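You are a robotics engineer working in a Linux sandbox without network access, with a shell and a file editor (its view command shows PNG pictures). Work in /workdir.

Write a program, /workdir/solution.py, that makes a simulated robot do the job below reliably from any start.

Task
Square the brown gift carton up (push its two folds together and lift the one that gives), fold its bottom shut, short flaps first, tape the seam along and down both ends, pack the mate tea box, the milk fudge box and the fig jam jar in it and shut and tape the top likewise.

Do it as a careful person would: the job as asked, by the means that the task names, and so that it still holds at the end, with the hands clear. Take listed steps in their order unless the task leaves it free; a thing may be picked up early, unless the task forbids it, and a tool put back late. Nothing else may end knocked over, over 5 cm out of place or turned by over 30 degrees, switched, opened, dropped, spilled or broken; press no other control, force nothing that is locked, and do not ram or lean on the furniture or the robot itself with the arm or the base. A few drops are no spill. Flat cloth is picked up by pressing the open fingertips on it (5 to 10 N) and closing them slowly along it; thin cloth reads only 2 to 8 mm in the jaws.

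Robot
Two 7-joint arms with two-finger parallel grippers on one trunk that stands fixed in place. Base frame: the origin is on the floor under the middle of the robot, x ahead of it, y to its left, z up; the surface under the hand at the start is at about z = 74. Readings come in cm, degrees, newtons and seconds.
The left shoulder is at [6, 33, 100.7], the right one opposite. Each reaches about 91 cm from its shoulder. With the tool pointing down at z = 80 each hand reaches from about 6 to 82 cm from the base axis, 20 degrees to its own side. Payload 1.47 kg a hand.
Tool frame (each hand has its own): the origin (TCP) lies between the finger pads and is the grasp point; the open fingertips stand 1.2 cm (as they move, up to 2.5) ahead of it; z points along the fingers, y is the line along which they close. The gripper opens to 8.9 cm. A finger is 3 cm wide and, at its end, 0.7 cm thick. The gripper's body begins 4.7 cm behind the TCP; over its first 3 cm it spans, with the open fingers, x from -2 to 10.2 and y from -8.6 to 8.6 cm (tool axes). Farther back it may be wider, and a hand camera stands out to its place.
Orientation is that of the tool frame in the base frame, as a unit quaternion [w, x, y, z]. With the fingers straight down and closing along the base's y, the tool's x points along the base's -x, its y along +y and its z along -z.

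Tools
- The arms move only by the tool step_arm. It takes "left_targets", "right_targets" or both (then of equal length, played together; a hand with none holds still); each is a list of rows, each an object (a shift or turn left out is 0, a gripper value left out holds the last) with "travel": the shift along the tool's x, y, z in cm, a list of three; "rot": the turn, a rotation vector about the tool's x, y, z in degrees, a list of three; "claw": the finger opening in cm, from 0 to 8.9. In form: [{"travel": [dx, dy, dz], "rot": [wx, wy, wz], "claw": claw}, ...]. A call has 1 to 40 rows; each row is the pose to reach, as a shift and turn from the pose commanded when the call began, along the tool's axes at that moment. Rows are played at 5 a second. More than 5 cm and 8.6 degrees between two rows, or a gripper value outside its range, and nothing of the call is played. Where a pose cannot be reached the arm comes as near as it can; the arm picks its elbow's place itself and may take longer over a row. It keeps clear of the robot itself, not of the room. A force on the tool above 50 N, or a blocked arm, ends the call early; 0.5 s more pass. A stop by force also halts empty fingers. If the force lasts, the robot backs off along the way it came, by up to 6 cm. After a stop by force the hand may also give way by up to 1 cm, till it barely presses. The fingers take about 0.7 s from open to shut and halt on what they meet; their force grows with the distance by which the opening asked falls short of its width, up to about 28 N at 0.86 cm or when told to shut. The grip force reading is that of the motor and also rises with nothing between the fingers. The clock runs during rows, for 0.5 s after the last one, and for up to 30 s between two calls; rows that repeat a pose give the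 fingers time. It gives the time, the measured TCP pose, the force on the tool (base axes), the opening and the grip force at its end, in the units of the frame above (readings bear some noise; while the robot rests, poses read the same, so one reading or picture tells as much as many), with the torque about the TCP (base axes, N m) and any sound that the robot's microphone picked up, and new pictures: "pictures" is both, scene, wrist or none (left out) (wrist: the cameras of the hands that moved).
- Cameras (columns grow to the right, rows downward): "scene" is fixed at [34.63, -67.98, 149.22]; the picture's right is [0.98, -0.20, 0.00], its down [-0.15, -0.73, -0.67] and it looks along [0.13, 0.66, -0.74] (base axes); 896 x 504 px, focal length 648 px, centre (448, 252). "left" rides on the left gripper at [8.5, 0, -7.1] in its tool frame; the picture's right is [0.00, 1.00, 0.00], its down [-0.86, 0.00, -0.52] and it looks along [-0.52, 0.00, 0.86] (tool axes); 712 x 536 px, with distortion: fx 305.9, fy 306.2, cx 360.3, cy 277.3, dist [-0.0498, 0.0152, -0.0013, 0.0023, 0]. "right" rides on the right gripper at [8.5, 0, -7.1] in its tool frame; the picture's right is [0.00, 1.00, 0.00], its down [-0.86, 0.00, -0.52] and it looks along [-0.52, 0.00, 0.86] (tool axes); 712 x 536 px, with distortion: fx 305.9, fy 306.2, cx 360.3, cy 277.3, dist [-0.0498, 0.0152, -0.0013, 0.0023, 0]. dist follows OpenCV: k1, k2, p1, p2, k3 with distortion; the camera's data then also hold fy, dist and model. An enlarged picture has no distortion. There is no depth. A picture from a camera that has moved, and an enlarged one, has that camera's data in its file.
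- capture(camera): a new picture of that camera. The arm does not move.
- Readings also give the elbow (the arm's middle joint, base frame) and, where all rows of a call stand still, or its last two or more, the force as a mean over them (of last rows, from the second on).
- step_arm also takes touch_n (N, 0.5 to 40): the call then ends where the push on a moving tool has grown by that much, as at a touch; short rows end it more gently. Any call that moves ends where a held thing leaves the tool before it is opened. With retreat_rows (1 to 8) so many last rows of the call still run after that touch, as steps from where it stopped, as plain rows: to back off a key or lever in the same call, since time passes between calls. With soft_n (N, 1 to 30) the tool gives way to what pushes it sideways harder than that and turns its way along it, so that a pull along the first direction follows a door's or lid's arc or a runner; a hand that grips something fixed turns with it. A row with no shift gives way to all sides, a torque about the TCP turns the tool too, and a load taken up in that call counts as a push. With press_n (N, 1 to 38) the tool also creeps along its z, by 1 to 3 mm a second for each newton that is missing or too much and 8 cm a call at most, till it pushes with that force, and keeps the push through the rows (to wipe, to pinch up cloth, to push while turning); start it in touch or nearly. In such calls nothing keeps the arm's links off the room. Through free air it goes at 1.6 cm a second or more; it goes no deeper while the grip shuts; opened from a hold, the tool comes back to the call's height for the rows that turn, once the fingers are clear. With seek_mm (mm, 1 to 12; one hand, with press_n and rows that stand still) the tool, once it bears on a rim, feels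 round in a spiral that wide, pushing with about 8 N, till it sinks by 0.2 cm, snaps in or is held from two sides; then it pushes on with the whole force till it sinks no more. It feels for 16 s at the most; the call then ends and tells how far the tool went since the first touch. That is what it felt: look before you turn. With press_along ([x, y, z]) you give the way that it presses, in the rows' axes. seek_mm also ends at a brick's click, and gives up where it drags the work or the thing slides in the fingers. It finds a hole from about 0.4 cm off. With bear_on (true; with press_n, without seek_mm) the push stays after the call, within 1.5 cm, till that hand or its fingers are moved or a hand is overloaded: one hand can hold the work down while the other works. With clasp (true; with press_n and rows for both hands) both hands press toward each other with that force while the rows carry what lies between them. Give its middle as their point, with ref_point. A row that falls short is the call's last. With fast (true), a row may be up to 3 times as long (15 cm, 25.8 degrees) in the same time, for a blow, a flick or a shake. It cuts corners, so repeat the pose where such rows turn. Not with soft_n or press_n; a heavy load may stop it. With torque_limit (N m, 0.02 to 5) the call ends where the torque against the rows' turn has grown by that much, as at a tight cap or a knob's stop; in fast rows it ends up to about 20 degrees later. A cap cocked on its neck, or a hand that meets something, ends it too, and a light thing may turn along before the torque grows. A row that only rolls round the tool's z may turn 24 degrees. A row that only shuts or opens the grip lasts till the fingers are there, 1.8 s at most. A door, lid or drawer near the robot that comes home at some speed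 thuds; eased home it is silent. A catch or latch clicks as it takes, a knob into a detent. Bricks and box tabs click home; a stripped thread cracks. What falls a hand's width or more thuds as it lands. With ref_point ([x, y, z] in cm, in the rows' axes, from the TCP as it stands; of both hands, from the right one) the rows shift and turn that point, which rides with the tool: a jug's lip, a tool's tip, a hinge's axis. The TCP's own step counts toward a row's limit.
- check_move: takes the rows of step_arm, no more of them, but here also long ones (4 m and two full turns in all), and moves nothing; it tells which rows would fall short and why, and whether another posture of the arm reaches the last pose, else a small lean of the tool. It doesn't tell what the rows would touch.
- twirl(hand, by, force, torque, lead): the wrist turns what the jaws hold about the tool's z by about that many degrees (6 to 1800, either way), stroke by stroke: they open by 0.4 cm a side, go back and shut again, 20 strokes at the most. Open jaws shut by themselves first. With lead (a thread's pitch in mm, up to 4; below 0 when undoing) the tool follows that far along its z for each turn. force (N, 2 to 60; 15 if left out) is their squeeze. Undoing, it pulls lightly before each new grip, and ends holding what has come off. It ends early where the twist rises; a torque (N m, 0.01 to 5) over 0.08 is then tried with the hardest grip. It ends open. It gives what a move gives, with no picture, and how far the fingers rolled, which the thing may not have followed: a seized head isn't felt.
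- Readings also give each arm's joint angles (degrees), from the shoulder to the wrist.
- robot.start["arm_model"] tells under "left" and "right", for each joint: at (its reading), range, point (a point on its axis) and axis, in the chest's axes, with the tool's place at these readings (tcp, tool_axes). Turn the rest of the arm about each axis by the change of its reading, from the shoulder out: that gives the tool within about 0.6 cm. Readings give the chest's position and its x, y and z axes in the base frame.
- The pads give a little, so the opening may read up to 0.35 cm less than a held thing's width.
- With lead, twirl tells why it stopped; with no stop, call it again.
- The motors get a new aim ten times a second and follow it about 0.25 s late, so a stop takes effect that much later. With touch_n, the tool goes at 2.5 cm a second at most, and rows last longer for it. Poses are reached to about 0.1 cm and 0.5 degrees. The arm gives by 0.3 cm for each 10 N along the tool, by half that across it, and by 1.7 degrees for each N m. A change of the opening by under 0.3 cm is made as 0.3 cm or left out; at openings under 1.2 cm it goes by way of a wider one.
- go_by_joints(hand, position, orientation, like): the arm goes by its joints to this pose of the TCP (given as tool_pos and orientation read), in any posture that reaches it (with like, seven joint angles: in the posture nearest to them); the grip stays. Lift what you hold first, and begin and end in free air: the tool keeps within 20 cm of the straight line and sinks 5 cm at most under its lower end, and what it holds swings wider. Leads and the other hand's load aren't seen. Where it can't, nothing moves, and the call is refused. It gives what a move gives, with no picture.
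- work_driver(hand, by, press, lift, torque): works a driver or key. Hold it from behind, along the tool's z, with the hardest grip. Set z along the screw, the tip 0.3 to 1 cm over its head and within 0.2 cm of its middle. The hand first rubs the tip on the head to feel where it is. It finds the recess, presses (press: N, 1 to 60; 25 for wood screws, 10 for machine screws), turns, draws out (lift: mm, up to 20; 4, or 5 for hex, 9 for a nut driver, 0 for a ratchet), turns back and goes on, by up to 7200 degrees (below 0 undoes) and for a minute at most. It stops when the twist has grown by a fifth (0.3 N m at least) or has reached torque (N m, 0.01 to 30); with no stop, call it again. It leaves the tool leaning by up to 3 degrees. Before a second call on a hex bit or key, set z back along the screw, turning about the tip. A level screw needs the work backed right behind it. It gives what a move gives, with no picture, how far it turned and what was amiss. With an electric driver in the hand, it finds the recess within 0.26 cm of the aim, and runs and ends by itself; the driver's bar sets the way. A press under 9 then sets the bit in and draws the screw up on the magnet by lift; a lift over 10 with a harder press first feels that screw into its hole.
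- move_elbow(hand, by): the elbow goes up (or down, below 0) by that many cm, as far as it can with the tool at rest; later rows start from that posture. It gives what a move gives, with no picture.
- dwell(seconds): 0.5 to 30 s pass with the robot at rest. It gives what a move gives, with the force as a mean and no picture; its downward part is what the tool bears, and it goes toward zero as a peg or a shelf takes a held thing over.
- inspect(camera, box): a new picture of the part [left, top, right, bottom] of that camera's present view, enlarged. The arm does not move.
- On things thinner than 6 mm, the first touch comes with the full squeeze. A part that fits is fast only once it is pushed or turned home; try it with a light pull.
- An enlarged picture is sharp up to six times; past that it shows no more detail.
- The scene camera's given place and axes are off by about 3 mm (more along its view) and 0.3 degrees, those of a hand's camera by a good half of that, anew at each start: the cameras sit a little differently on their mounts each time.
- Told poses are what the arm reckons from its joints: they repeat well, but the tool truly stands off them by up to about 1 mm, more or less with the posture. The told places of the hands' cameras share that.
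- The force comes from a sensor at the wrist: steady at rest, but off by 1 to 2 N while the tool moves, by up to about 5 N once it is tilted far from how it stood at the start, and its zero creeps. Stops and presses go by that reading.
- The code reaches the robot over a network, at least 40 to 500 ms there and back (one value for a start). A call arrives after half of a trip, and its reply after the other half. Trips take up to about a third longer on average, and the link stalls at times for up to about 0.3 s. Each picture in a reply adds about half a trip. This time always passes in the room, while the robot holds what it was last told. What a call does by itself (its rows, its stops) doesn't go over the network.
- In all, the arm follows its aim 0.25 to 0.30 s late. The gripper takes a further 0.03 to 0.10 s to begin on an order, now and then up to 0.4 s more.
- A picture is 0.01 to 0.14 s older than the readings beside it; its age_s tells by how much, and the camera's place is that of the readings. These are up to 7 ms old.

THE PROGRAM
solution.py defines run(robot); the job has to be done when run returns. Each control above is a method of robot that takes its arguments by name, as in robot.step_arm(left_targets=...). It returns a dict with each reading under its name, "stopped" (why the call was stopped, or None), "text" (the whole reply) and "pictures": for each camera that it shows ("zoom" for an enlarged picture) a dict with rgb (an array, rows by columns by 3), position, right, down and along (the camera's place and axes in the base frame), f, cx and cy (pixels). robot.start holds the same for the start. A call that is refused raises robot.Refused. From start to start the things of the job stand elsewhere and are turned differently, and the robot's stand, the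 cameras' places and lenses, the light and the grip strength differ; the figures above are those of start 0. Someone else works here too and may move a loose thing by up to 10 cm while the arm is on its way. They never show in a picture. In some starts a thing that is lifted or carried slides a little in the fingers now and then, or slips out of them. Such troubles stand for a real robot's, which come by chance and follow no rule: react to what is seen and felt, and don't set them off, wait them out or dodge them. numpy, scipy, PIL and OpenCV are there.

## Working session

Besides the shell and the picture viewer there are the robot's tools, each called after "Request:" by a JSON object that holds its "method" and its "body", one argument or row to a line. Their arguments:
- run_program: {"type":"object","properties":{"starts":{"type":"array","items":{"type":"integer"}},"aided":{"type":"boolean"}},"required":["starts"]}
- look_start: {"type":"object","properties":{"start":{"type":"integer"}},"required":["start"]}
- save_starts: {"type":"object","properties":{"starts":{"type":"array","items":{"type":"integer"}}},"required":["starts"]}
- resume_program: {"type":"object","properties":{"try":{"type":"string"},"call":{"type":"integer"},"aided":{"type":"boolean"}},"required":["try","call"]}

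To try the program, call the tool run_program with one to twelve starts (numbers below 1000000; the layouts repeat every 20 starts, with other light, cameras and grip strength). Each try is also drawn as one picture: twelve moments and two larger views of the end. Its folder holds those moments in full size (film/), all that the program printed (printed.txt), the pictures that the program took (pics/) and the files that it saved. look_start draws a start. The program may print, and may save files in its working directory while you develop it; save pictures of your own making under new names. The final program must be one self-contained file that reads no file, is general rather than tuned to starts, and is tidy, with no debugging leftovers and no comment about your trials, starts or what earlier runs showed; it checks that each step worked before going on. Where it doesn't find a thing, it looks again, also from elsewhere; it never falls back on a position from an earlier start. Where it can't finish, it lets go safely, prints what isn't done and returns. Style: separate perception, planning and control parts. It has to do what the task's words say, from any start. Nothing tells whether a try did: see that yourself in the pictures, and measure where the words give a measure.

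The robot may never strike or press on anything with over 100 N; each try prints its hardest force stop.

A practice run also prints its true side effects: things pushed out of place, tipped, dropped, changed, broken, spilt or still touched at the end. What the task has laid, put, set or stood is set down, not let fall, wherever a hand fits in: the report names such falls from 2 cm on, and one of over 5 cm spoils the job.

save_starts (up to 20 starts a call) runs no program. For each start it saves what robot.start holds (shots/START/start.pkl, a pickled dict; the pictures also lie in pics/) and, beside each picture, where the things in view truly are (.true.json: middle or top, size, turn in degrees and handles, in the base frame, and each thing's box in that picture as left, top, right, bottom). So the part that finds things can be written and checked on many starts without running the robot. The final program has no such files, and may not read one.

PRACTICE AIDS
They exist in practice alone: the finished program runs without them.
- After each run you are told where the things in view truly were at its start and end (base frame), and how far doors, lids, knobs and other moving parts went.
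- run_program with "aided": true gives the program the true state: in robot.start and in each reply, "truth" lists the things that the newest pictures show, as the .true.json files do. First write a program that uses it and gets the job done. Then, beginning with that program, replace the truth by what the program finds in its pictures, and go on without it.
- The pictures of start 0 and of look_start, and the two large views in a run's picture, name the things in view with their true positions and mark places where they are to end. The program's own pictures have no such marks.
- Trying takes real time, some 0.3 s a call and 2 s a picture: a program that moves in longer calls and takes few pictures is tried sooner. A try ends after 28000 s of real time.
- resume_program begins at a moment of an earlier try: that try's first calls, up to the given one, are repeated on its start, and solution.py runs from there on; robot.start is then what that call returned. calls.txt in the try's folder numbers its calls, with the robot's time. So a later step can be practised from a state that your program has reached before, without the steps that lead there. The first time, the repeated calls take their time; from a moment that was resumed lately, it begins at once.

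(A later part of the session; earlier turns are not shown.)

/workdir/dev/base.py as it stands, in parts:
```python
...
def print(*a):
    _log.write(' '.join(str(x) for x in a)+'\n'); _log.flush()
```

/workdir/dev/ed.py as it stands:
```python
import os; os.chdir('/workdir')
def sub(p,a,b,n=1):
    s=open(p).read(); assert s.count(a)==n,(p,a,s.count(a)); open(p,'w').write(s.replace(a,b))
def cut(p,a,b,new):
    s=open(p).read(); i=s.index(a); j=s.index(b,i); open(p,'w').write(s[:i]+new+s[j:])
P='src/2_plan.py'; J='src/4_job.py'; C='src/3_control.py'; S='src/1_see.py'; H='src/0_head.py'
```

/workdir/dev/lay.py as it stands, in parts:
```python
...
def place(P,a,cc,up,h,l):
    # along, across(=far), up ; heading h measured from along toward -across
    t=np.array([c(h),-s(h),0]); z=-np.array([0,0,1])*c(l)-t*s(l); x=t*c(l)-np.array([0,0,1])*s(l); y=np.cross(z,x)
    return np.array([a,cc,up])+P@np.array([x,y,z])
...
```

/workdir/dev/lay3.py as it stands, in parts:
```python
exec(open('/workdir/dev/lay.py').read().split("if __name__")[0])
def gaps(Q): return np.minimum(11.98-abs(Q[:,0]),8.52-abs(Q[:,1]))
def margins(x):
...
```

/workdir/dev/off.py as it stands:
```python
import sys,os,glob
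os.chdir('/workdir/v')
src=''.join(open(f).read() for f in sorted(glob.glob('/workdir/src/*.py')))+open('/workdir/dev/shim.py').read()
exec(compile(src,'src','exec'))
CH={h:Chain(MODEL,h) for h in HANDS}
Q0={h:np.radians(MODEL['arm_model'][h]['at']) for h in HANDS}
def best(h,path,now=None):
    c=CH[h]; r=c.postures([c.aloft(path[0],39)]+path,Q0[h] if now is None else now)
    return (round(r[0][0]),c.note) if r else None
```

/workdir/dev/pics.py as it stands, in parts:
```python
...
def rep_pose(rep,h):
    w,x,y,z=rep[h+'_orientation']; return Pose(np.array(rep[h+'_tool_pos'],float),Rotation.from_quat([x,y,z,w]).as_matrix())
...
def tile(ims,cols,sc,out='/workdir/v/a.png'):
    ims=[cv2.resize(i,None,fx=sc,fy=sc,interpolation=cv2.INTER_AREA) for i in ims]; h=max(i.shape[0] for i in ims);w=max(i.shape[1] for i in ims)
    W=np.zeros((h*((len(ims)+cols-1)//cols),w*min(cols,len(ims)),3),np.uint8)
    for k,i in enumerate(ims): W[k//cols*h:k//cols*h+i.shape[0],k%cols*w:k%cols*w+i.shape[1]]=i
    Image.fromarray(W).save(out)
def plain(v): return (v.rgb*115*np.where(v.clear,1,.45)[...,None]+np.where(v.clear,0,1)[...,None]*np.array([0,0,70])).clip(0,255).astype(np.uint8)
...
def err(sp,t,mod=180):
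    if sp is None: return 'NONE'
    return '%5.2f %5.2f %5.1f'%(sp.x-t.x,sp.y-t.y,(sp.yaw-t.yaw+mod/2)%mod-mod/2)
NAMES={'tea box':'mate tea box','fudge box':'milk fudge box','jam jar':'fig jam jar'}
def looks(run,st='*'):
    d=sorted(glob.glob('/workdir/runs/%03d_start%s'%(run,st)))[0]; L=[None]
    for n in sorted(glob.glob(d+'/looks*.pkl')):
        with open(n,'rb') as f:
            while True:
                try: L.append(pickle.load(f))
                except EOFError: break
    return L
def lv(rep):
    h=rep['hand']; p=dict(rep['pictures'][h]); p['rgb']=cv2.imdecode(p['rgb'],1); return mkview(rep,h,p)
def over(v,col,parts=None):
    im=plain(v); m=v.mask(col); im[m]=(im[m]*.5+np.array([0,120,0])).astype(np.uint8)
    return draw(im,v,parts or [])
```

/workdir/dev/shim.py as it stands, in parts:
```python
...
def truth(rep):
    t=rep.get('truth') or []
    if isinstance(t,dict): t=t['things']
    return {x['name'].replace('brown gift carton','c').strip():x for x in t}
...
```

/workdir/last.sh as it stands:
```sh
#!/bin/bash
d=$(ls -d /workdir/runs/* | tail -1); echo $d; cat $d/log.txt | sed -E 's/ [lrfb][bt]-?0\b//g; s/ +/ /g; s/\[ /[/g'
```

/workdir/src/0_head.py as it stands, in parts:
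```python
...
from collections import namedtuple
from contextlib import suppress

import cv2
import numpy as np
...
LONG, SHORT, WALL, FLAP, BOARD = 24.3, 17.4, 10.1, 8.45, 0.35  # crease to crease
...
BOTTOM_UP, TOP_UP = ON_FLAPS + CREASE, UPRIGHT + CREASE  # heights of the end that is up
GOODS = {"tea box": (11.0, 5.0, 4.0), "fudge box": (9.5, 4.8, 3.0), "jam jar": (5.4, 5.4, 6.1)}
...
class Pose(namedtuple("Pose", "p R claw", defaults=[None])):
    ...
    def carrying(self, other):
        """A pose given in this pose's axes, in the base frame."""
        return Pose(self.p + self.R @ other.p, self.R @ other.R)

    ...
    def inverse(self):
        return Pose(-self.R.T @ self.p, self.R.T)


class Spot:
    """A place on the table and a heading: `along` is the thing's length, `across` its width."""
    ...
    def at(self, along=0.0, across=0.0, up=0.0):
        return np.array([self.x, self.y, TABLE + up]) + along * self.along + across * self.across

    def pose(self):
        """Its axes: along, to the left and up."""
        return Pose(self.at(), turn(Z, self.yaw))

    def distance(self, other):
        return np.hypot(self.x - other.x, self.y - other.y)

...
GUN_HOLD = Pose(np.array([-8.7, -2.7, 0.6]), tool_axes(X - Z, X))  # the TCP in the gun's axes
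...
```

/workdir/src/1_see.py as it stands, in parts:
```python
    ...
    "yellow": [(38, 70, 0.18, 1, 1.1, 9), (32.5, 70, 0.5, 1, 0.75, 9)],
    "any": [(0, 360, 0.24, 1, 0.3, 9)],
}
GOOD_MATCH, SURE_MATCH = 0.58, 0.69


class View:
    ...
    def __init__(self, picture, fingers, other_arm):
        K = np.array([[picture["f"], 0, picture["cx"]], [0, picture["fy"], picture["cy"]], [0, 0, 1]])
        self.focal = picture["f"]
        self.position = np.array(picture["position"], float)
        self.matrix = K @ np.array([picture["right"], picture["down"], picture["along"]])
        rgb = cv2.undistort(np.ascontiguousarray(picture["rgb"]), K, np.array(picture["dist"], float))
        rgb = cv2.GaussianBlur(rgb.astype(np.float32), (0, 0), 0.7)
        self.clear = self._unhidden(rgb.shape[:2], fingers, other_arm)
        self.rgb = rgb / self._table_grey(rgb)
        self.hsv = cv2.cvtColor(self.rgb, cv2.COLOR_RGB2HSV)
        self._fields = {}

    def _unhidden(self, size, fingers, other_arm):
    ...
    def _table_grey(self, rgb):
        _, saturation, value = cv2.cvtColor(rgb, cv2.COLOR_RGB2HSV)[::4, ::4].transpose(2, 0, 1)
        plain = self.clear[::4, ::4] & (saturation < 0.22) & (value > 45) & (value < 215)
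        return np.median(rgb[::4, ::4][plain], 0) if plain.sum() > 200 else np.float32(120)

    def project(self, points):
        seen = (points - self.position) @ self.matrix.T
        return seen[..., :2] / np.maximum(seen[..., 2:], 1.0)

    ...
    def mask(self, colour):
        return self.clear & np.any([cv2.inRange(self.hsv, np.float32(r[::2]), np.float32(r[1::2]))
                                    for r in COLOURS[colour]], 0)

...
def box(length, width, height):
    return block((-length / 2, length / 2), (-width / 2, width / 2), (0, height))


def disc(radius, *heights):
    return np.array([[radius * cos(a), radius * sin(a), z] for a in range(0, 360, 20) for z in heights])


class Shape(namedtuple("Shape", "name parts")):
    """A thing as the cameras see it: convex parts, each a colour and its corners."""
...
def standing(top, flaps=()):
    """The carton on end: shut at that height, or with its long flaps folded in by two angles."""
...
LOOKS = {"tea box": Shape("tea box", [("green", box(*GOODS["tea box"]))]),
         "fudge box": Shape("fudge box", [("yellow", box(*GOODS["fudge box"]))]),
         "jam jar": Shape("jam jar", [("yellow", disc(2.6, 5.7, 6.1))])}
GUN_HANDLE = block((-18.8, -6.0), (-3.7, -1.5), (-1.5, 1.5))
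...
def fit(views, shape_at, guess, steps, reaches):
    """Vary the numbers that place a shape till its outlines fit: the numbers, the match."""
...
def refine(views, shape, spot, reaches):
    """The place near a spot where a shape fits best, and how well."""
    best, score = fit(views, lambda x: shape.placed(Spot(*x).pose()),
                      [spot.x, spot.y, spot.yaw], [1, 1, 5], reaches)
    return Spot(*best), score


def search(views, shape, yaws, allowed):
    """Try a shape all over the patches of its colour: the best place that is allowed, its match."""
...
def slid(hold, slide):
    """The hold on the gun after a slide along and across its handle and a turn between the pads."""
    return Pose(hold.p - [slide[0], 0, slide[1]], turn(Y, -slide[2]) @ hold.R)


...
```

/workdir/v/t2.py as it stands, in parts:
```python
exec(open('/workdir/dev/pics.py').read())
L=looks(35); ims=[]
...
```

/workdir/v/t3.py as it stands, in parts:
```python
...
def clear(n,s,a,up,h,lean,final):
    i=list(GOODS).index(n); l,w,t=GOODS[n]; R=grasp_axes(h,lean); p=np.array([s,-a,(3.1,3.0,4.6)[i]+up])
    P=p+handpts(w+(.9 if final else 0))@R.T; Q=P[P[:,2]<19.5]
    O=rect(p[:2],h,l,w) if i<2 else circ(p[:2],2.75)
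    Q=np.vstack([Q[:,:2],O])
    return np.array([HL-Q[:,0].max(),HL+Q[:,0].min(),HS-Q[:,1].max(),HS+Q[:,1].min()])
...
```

View /workdir/v/a.png

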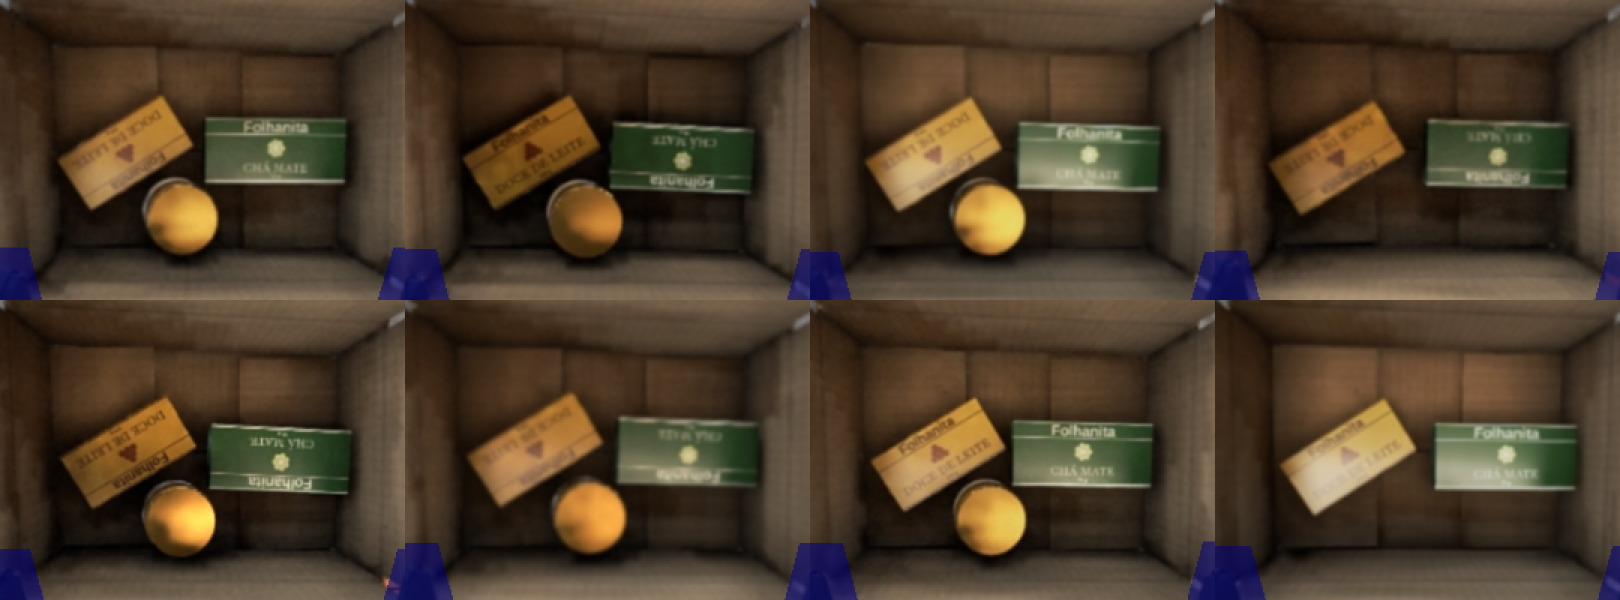

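```bash
cd /workdir && for s in 2 5 7 8 10; do echo "## $s"; grep -v "^The job" runs/041_start$s/printed.txt | cut -c1-130; done; for s in 7 8; do grep -A12 "TROUBLE" runs/041_start$s/log.txt | sed -E 's/ [lrfb][bt]-?[0-9]+\b//g; s/ +/ /g; s/\[ /[/g' | grep -v "carton (\|tape \[" | cut -c1-150; done; grep -B3 -A4 "TROUBLE" runs/041_start2/log.txt | cut -c1-130;  grep -B3 "TROUBLE a move" -A14 runs/041_start3/log.txt | sed -E 's/ +/ /g' | grep gun | cut -c1-130; grep -h "close carton" -B2 runs/041_*/log.txt | grep carton | cut -c1-90
```

```text
## 2
Trying to pack the fudge box: the fingers came down on the fudge box
## 5
Trying to pack the jam jar: the way into the carton is blocked
## 7
Trying to turn it round and tape the top's other half: a move was stopped: stopped in row 2 (right hand): the held thing left the 
## 8
Trying to turn it round and tape the bottom's other half: a move was stopped: stopped in row 1 (right hand): the held thing left t
## 10
TROUBLE a move was stopped: stopped in row 2 (right hand): the held thing left the tool; the commanded pose is now the measured one t1384 call 769 L F
== turn it round and tape the top's other half t1405 call 773
 squeezed -0.39 8.7
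 set down [array([0.12, 0.51, 0.41]), array([0.06, -0.55, 0.48])] [-0.7 1.8 1. ] [-0.7 -1.6 0.1]
 #92 tape gun flat (61.01 -57.55 10.5) [0.88] err 
 #93 close tape gun (61.16 -57.29 11.1) [0.86] err 0.11 -0.04 0.1 tilt 0 z76.9
 seat [0.1 0.1 0.6] 0.89
 found [-0.29 -9.72 0.98] [0.2 -0.1 0.8]
 found [-0.63 -13.13 -5.4 ] [0. -0.1 0. ]
TROUBLE a move was stopped: stopped in row 1 (right hand): the held thing left the tool; the commanded pose is now the measured one t575 call 354 L F[
== turn it round and tape the bottom's other half t580 call 356
 #39 tape gun on its roller (49.21 -61.16 88.9) [0.5] err 0.45 -2.06 -0.1 tilt 90 z78.9
 #39 tape gun on its roll at -21 (48.84 -59.58 89.5) [0.74] err 0.07 -0.48 0.5 tilt 90 z78.9
 #40 tape gun flat (62.06 -60.34 72.7) [0.88] err 
 relaid [-0.01 -0.06 0.05] 2.21
 #41 tape gun flat (57.09 -57.34 12.4) [0.88] err 
 #42 close tape gun (56.55 -56.63 13.1) [0.85] err -0.06 0.16 1.1 tilt 0 z76.9
 seat [-0. 0. 2.9] 0.89
 found [-0.04 -9.8 1.72] [-0.4 -0.1 1. ]
 found [0.19 -13.23 -5.14] [-0.6 -1.1 -0.2]
   #58 carton (45.79 -20.93 89.4) [ 4. -0.] [0.74] err -0.21 0.52 0.4 RW88 LW88
   #59 fudge box fudge box (53.99 20.14 57.5)  [0.87] err 0.39 0.24 -0.5 tilt 0 z75.5
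   #60 close fudge box (53.78 19.72 57.8)  [0.89] err 0.18 -0.18 -0.2 tilt 0 z75.5
TROUBLE the fingers came down on the fudge box t962 call 516 L F[ 0.  -0.3  1.6] g7.36 R F[ 0.5  0.8 -0.6] g8.88 RW88 BW92 LW88 rb
== pack the fudge box t975 call 518
   #62 carton (45.88 -21.03 89.5) [2. 0.] [0.76] err -0.11 0.42 0.5 RW88 LW88
   #63 fudge box fudge box (54.36 25.88 58.3)  [0.87] err 0.36 0.38 0.3 tilt 0 z75.5
   #64 close fudge box (54.19 25.34 58.0)  [0.88] err 0.19 -0.16 0.0 tilt 0 z75.5
 #34 tape gun flat (45.91 -57.31 10.7) [0.87] err 
 #35 close tape gun (46.46 -57.28 10.9) [0.87] err 0.49 0.03 0.9 tilt 0 z76.9
 #38 tape gun flat (43.00 -58.22 38.3) [0.87] err 
 #39 tape gun flat (46.41 -57.27 11.3) [0.88] err 
 #40 close tape gun (46.95 -57.20 11.5) [0.87] err 0.40 -0.05 0.5 tilt 0 z76.9
   #2 carton (54.58 -16.97 107.0) 6.0 [0.83] err 0.18 -0.17 -1.0 
   #4 close carton (54.88 -16.88 108.9)  [0.63] err 0.48 -0.08 0.9 RW2 BW178 LW2
== square the carton up t95 call 53
   #8 carton (58.19 -27.91 107.8) 66.0 [0.72 0.72 0.72] err 0.09 -0.21 0.8 RW65 BW115 LW65
   #10 close carton (58.19 -27.96 107.2)  [0.69] err 
   #2 carton (33.35 -11.85 87.5) 4.0 [0.83] err -0.05 -0.35 -0.5 
   #4 close carton (33.55 -11.93 88.8)  [0.65] err 0.15 -0.43 0.8 RW2 BW178 LW2
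   #2 carton (47.31 -5.81 72.4) 6.0 [0.81] err 
   #4 close carton (47.93 -5.73 70.8)  [0.57] err 0.23 -0.13 -1.2 RW2 BW178 LW2
   #2 carton (37.84 -7.43 117.9) 4.0 [0.86] err 0.14 -0.43 -0.1 LW2
   #4 close carton (37.76 -7.29 119.4)  [0.63] err 0.06 -0.29 1.4 RW2 BW178 LW2
   #2 carton (38.29 -11.06 102.0) 4.0 [0.77] err 0.19 -0.16 -0.0 RW2
   #4 close carton (38.74 -10.86 101.8)  [0.66] err 0.64 0.04 -0.2 RW2 BW178 LW2
   #2 carton (40.78 -15.13 98.4) 5.0 [0.85] err -0.22 -0.43 -0.6 RW2 BW178
   #4 close carton (41.40 -14.82 98.2)  [0.63] err 0.40 -0.12 -0.8 RW2 BW178 LW2
   #2 carton (53.37 -15.81 91.9) 4.0 [0.87] err -0.23 -0.11 -0.1 
   #4 close carton (53.81 -15.78 92.9)  [0.65] err 0.21 -0.08 0.9 RW2 BW178 LW2
   #2 carton (57.49 -10.00 83.2) 3.0 [0.86] err -0.41 -0.20 0.2 
   #4 close carton (57.96 -9.89 84.2)  [0.68] err 0.06 -0.09 1.2 RW2 BW178 LW2
== square the carton up t76 call 31
   #6 carton (57.50 -10.00 83.2) 3.0 [0.86 0.86 0.42] err -0.40 -0.20 0.2 
   #8 close carton (57.94 -9.95 84.4)  [0.66] err 0.04 -0.15 1.4 RW2 BW178 LW2
   #2 carton (56.64 -12.84 93.9) 4.0 [0.83] err -0.36 -0.24 -0.1 
   #4 close carton (57.11 -12.80 94.5)  [0.65] err 0.11 -0.20 0.5 RW2 BW178 LW2
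   #2 carton (49.80 -18.83 81.7) 5.0 [0.81] err -0.00 -0.43 -0.3 BW178
   #4 close carton (50.21 -18.80 83.0)  [0.66] err 0.41 -0.40 1.0 RW2 BW178 LW2
```

```bash
cd /workdir && python3 - <<'E'
exec(open('/workdir/dev/ed.py').read())
sub(H,"from contextlib import suppress\n","from contextlib import suppress\nfrom copy import copy\n")
sub(S,'''    "any": [(0, 360, 0.24, 1, 0.3, 9)],
''','''    "any": [(0, 360, 0.24, 1, 0.3, 9)],
    "greener": [(100, 215, 0.25, 1, 0.3, 9)],  # these two with the carton's floor as the grey
    "brighter": [(0, 100, 0, 1, 1.45, 9), (100, 360, 0, 0.3, 1.7, 9)],
''')
sub(S,'''        self.rgb = rgb / self._table_grey(rgb)
        self.hsv = cv2.cvtColor(self.rgb, cv2.COLOR_RGB2HSV)
        self._fields = {}
''','''        self._balance(rgb, self._table_grey(rgb))

    def _balance(self, rgb, grey):
        self.rgb = rgb / grey
        self.hsv = cv2.cvtColor(self.rgb, cv2.COLOR_RGB2HSV)
        self._fields = {}

    def cut_to(self, points):
        """Only the part within some points' outline, with its main colour as the grey."""
        part, region = copy(self), np.zeros(self.clear.shape, np.uint8)
        cv2.fillConvexPoly(region, cv2.convexHull(self.project(points).astype(np.int32)), 1)
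        part.clear = self.clear & (region > 0)
        part._balance(self.rgb, np.median(self.rgb[part.clear], 0))
        return part
''')
E
cat > /tmp/b.py <<'E'
exec(open('/workdir/dev/pics.py').read())
ims=[]
for st in (2,3,5,6,7,8,10,11):
    L=looks(41,st)
    for i in range(1,len(L)):
        r=L[i]
        if r['hand']=='left' and abs(r['left_tool_pos'][2]-103.8)<.4 and r['left_tool_pos'][1]<-8:
            v=lv(r); T=truth(r); c=T['c']; t=min((Spot(*Spot(*c['centre'][:2],c['yaw']).at(0,k*8.7)[:2],c['yaw']%180) for k in(1,-1)),key=lambda s:-s.x)
            sp,sc=refine([v],standing(TOP_UP,(0,0)),Spot(t.x-.4,t.y,t.yaw),(6,2.5))
            w=v.cut_to(sp.pose().place(box(LONG-.6,SHORT-.6,6)))
            o=''; F=[]
            for n in GOODS:
                g=T.get(NAMES[n]); sh=Shape(n,[('greener' if 'tea' in n else 'brighter',LOOKS[n].parts[0][1]+.6*Z)])
                s,q=search([w],sh,[0] if 'jar' in n else range(0,180,30),lambda s:all(s.distance(f)>4 for f in F))
                inside=g and abs(g['centre'][1]-t.y)<12
                if inside: F.append(s)
                o+=' | %s %.2f %s'%('IN ' if inside else 'out',q,err(s,Spot(*g['centre'][:2],g['yaw'])) if inside else '')
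            print(st,i,o,flush=True); last=w,t
    w,t=last; u,vv=w.project(t.at()).astype(int); im=plain(w); im[w.mask('greener')]=(0,255,0); im[w.mask('brighter')]=(255,255,0); ims.append(im[vv-100:vv+100,u-135:u+135])
tile(ims,4,1.2)
E
python3 /tmp/b.py
```

```text
2 56  | IN  0.86  0.00 -0.30   0.1 | out 0.46  | out 0.55 
2 66  | IN  0.85 -0.03 -0.37  -0.7 | IN  0.85 -0.01 -0.18   1.1 | out 0.31 
2 72  | IN  0.85  0.13 -0.36   0.1 | IN  0.85  0.02 -0.15   1.0 | IN  0.84  0.11 -0.44 -70.3
3 61  | IN  0.82 -0.22 -0.21  -0.2 | out 0.46  | out 0.64 
3 67  | IN  0.79 -0.24 -0.17  -0.6 | IN  0.86 -0.07  0.06   0.2 | out 0.44 
3 83  | IN  0.74 -0.21 -0.21  -0.1 | IN  0.85  0.05  0.08   0.1 | IN  0.84  0.15 -0.14  19.0
5 56  | IN  0.86  0.18  0.04  -0.8 | out 0.39  | out 0.61 
5 62  | IN  0.85  0.21  0.00  -0.3 | IN  0.85  0.11  0.14   0.0 | out 0.00 
5 73  | IN  0.83  0.27  0.04  -0.7 | IN  0.86  0.13  0.14   0.2 | IN  0.86  0.12 -0.19 -58.5
6 60  | IN  0.80  0.22 -0.34  -1.1 | out 0.41  | out 0.68 
6 66  | IN  0.82  0.26 -0.35  -0.9 | IN  0.86  0.31 -0.17   0.7 | out 0.00 
7 56  | IN  0.83 -0.07  0.07  -0.1 | out 0.44  | out 0.53 
7 62  | IN  0.77 -0.13  0.14  -0.1 | IN  0.82 -0.05  0.16   0.4 | out 0.42 
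7 68  | IN  0.72 -0.13  0.18  -0.4 | IN  0.81  0.00  0.15   0.4 | IN  0.72  0.11 -0.02  55.5
8 63  | IN  0.82 -0.11 -0.06   0.6 | out 0.43  | out 0.59 
8 69  | IN  0.81 -0.12 -0.01  -0.7 | IN  0.86 -0.04  0.06  -0.1 | out 0.27 
8 75  | IN  0.82 -0.11 -0.00   0.4 | IN  0.86 -0.01  0.05  -0.2 | IN  0.89  0.03 -0.17  22.0
10 57  | IN  0.86 -0.09  0.14   0.0 | out 0.46  | out 0.51 
10 63  | IN  0.86 -0.08  0.11   0.6 | IN  0.85 -0.09  0.22   0.2 | out 0.36 
10 69  | IN  0.86 -0.04  0.09   0.0 | IN  0.85 -0.10  0.22   0.2 | IN  0.83 -0.08 -0.11  37.8
11 56  | IN  0.84  0.09 -0.24  -0.4 | out 0.45  | out 0.59 
11 62  | IN  0.77  0.11 -0.12  -0.2 | IN  0.77  0.06  0.04   0.5 | out 0.18 
```

View /workdir/v/a.png

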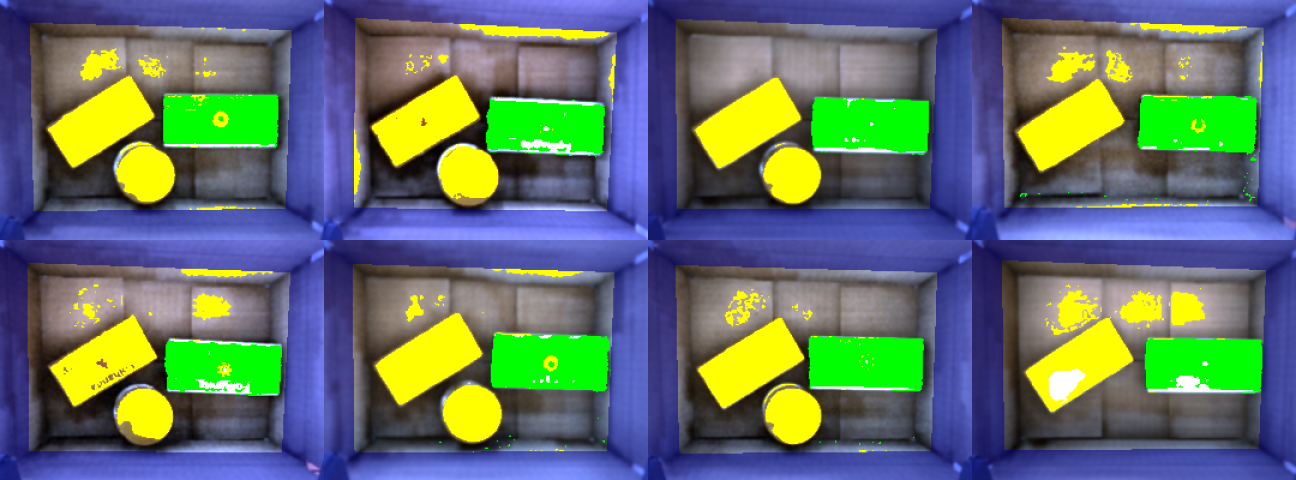

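```bash
cd /workdir && python3 - <<'E'
exec(open('/workdir/dev/ed.py').read())
sub(S,'"brighter": [(0, 100, 0, 1, 1.45, 9), (100, 360, 0, 0.3, 1.7, 9)],','"brighter": [(32, 100, 0.1, 1, 1.3, 9), (0, 100, 0, 1, 1.85, 9), (100, 360, 0, 0.3, 1.85, 9)],')
E
python3 /tmp/b.py | sed -E 's/ +-?[0-9]+\.[0-9]+ +-?[0-9]+\.[0-9]+ +-?[0-9]+\.[0-9]( |$)/ /g' | tr -s ' ' | paste - - 
cat > /tmp/c.py <<'E'
exec(open('/workdir/dev/pics.py').read())
import time
def gun_seat2(views,pose):
    def placed(parts):
        return lambda x: Shape('g',parts).placed(pose.carrying(slid(GUN_HOLD,np.clip(x,[-3,-2,-40],[11,2,40])).inverse()))
    parts=[('red',GUN_HANDLE),('tape',disc(5.3,-2.4,2.4))]
    R=[fit(views,placed(parts),np.array([a,0,t]),[.3,.2,2],(20,10,4)) for a in(2,5,8) for t in (-12,0,12)]
    return sorted(R,key=lambda r:-r[1])[:3]
ims=[]
for st,ids in ((3,(90,91)),(19,(19,20,21,22))):
    L=looks(41,st)
    for i in ids:
        v=lv(L[i]); pose=rep_pose(L[i],'right'); T=truth(L[i]); t0=time.time()
        R=gun_seat2([v],pose); g=pose.carrying(slid(GUN_HOLD,np.clip(R[0][0],[-3,-2,-40],[11,2,40])).inverse())
        print(st,i,[(r[0].round(1),round(r[1],2)) for r in R],g.place(np.array([-3.5,-1,0])).round(1),[t['centre'] for k,t in T.items() if 'gun' in k],round(time.time()-t0,1))
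        ims.append(over(v,'tape',Shape('h',[('red',GUN_HANDLE),('t',disc(5.3,-2.4,2.4))]).placed(g)))
tile(ims,3,0.5)
E
python3 /tmp/c.py
```

```text
2 56 | IN 0.86 | out 0.00 | out 0.27 	2 66 | IN 0.85 | IN 0.86 | out 0.00 
2 72 | IN 0.85 | IN 0.86 | IN 0.86 	3 61 | IN 0.82 | out 0.00 | out 0.00 
3 67 | IN 0.79 | IN 0.86 | out 0.46 	3 83 | IN 0.74 | IN 0.86 | IN 0.86 
5 56 | IN 0.86 | out 0.00 | out 0.00 	5 62 | IN 0.85 | IN 0.86 | out 0.00 
5 73 | IN 0.83 | IN 0.86 | IN 0.88 	6 60 | IN 0.80 | out 0.00 | out 0.00 
6 66 | IN 0.82 | IN 0.87 | out 0.00 	7 56 | IN 0.83 | out 0.00 | out 0.00 
7 62 | IN 0.77 | IN 0.85 | out 0.00 	7 68 | IN 0.72 | IN 0.82 | IN 0.76 
8 63 | IN 0.82 | out 0.00 | out 0.00 	8 69 | IN 0.81 | IN 0.86 | out 0.00 
8 75 | IN 0.82 | IN 0.86 | IN 0.89 	10 57 | IN 0.86 | out 0.26 | out 0.35 
10 63 | IN 0.86 | IN 0.85 | out 0.00 	10 69 | IN 0.86 | IN 0.85 | IN 0.86 
11 56 | IN 0.84 | out 0.00 | out 0.00 	11 62 | IN 0.77 | IN 0.80 | out 0.00 
3 90 [(array([13.3, -1.1,  0.7]), 0.46), (array([12.9, -6. , -1.9]), 0.46), (array([12.4, -2.1, -1.9]), 0.46)] [ 46.2 -45.3  93. ] [[44.4, -45.2, 92.7]] 0.5
3 91 [(array([12.2, -1.2, -8.2]), 0.45), (array([11.4, -2.2, -2.6]), 0.44), (array([12.7, -2.5, -2.6]), 0.44)] [  9.2 -48.5  99.6] [[9.6, -48.6, 99.5]] 0.4
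19 19 [(array([ 0.2, -2.9, -6.6]), 0.35), (array([ 0.2, -2.9, -6.6]), 0.35), (array([ 0.2, -1.9, -5.8]), 0.35)] [ 46.9 -43.2 110.9] [[45.7, -43.6, 111.6]] 0.4
19 20 [(array([ 6.2, -1.9, -6.3]), 0.37), (array([ 6.2, -4.3, -6.6]), 0.37), (array([ 6.3, -0.9, -2.9]), 0.37)] [ 45.9 -37.   94.1] [[45.8, -37.4, 91.4]] 0.4
19 21 [(array([10.5, -1.4,  1.6]), 0.58), (array([10.3, -2.8, -1.7]), 0.57), (array([10.3, -2.7, -1.8]), 0.57)] [  4.3 -52.5 105.8] [[2.3, -52.6, 106.0]] 0.4
19 22 [(array([17.1, -6.6,  1.2]), 0.56), (array([13.1, -5.6,  1.2]), 0.56), (array([13. , -6. ,  1.2]), 0.56)] [  5.9 -52.   92.1] [[3.3, -52.1, 92.7]] 0.4
```

View /workdir/v/a.png

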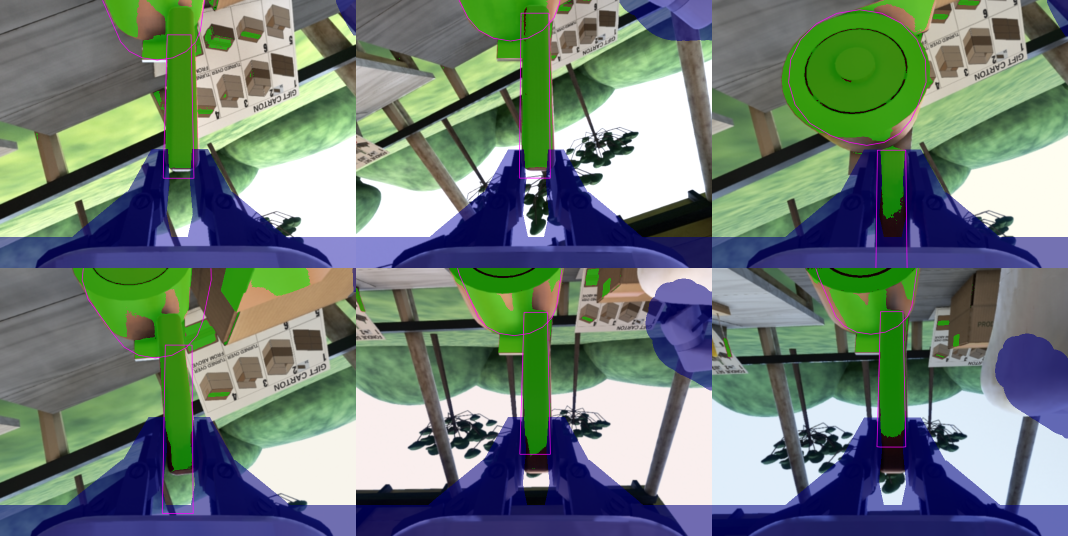

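```bash
cd /workdir && cat > /tmp/d.py <<'E'
exec(open('/workdir/dev/lay3.py').read().split("\nif __name__")[0].replace('.split("if __name__")','.split("if __"+"name__")'))
for x in ([-5.2,-0.2,325,3,0, 6.0,-0.1,205,8,0, 0.4,-4.9,270,14,3.5],[-5.2,-0.2,325,3,0, 6.0,-0.1,202,8,0, 0.6,-4.9,270,14,3.5],[-5.2,0,328,3,0, 6.0,-0.1,205,8,0, 0.6,-4.9,270,14,3.5],
   [-4.4,-0.3,325,3,0, 5.0,-0.2,205,8,0, 0.2,-2.6,315,14,3.5],[-4.4,-0.3,325,3,0, 5.0,-0.2,205,8,0, 0.5,-4.2,293,14,3.5]):
    print({k:round(float(v),1) for k,v in margins(np.array(x)).items()})
E
python3 /tmp/d.py
```

```text
{'k0': 1.3, 'c0': 0.6, 'w0': 0.6, 'k1': 0.6, 'c1': 0.6, 'w1': 0.5, 'bb': 0.4, 'fb': 3.8, 'k2': 1.7, 'c2': 0.5, 'w2': 0.5, 'j0': 1.9, 'jf0': 0.8, 'j1': 1.6, 'jf1': 1.1}
{'k0': 1.3, 'c0': 0.6, 'w0': 0.6, 'k1': 0.6, 'c1': 0.6, 'w1': 0.5, 'bb': 0.5, 'fb': 3.8, 'k2': 1.7, 'c2': 0.5, 'w2': 0.5, 'j0': 2.0, 'jf0': 1.0, 'j1': 1.4, 'jf1': 1.1}
{'k0': 1.0, 'c0': 0.7, 'w0': 0.6, 'k1': 0.6, 'c1': 0.6, 'w1': 0.5, 'bb': 0.4, 'fb': 3.8, 'k2': 1.7, 'c2': 0.5, 'w2': 0.5, 'j0': 2.0, 'jf0': 1.0, 'j1': 1.5, 'jf1': 1.1}
{'k0': 1.2, 'c0': 0.7, 'w0': 1.4, 'k1': 0.7, 'c1': 1.6, 'w1': 1.5, 'bb': -1.2, 'fb': 3.2, 'k2': 0.6, 'c2': 1.2, 'w2': 2.8, 'j0': -0.7, 'jf0': -1.9, 'j1': -0.9, 'jf1': 1.2}
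{'k0': 1.2, 'c0': 0.7, 'w0': 1.4, 'k1': 0.7, 'c1': 1.6, 'w1': 1.5, 'bb': -1.2, 'fb': 3.2, 'k2': 1.1, 'c2': 0.4, 'w2': 1.2, 'j0': 0.8, 'jf0': -0.9, 'j1': 0.4, 'jf1': 1.5}
```

```bash
cd /workdir && cat > /tmp/b.py <<'E'
exec(open('/workdir/dev/pics.py').read())
import collections
E=collections.defaultdict(list)
for st in (1,2,3,5,6,7,8,10,11,19):
    L=looks(41,st); seen=collections.Counter()
    for i in range(1,len(L)):
        r=L[i]; T=truth(r)
        if r['hand']!='right' or 'c' not in T or T['c']['tilt']<45 or r['left_finger_gap']>1 or r['right_finger_gap']<8.5 or r['right_tool_pos'][2]<105: continue
        c=T['c']; top=BOTTOM_UP if c['centre'][2]>83 else TOP_UP
        if seen[top]>=2: continue
        seen[top]+=1
        v=lv(r); t=min((Spot(*Spot(*c['centre'][:2],c['yaw']).at(0,k*8.7)[:2],c['yaw']%180) for k in(1,-1)),key=lambda s:abs(s.x-(49.5 if st==1 else 40.5 if st==10 else 46)))
        for w in (0,.5,1.0):
            sh=Shape('c',[('card',np.vstack([standing(top).parts[0][1],box(LONG+BOARD+w,SHORT+BOARD+w,0)]))])
            sp,sc=refine([v],sh,t,(6,2.5)); E[round(top),w].append([sp.x-t.x,sp.y-t.y,sp.yaw-t.yaw,sc])
for k,e in sorted(E.items()): print(k,len(e),np.mean(e,0),np.std(e,0),np.min(e,0)[0].round(2),np.max(e,0)[0].round(2))
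E
python3 /tmp/b.py
```

```text
(10, 0) 12 [-0.24  0.   -0.1   0.83] [0.24 0.18 0.46 0.01] -0.58 0.16
(10, 0.5) 12 [-0.09  0.22 -0.15  0.81] [0.25 0.18 0.47 0.02] -0.43 0.32
(10, 1.0) 12 [ 0.06  0.48 -0.26  0.79] [0.25 0.18 0.45 0.02] -0.26 0.47
(19, 0) 20 [-0.31 -0.43 -1.03  0.8 ] [0.25 0.27 0.45 0.03] -0.7 0.15
(19, 0.5) 20 [-0.18 -0.19 -1.05  0.8 ] [0.24 0.27 0.48 0.04] -0.55 0.27
(19, 1.0) 20 [-0.04  0.05 -1.13  0.78] [0.26 0.27 0.56 0.04] -0.46 0.42
```

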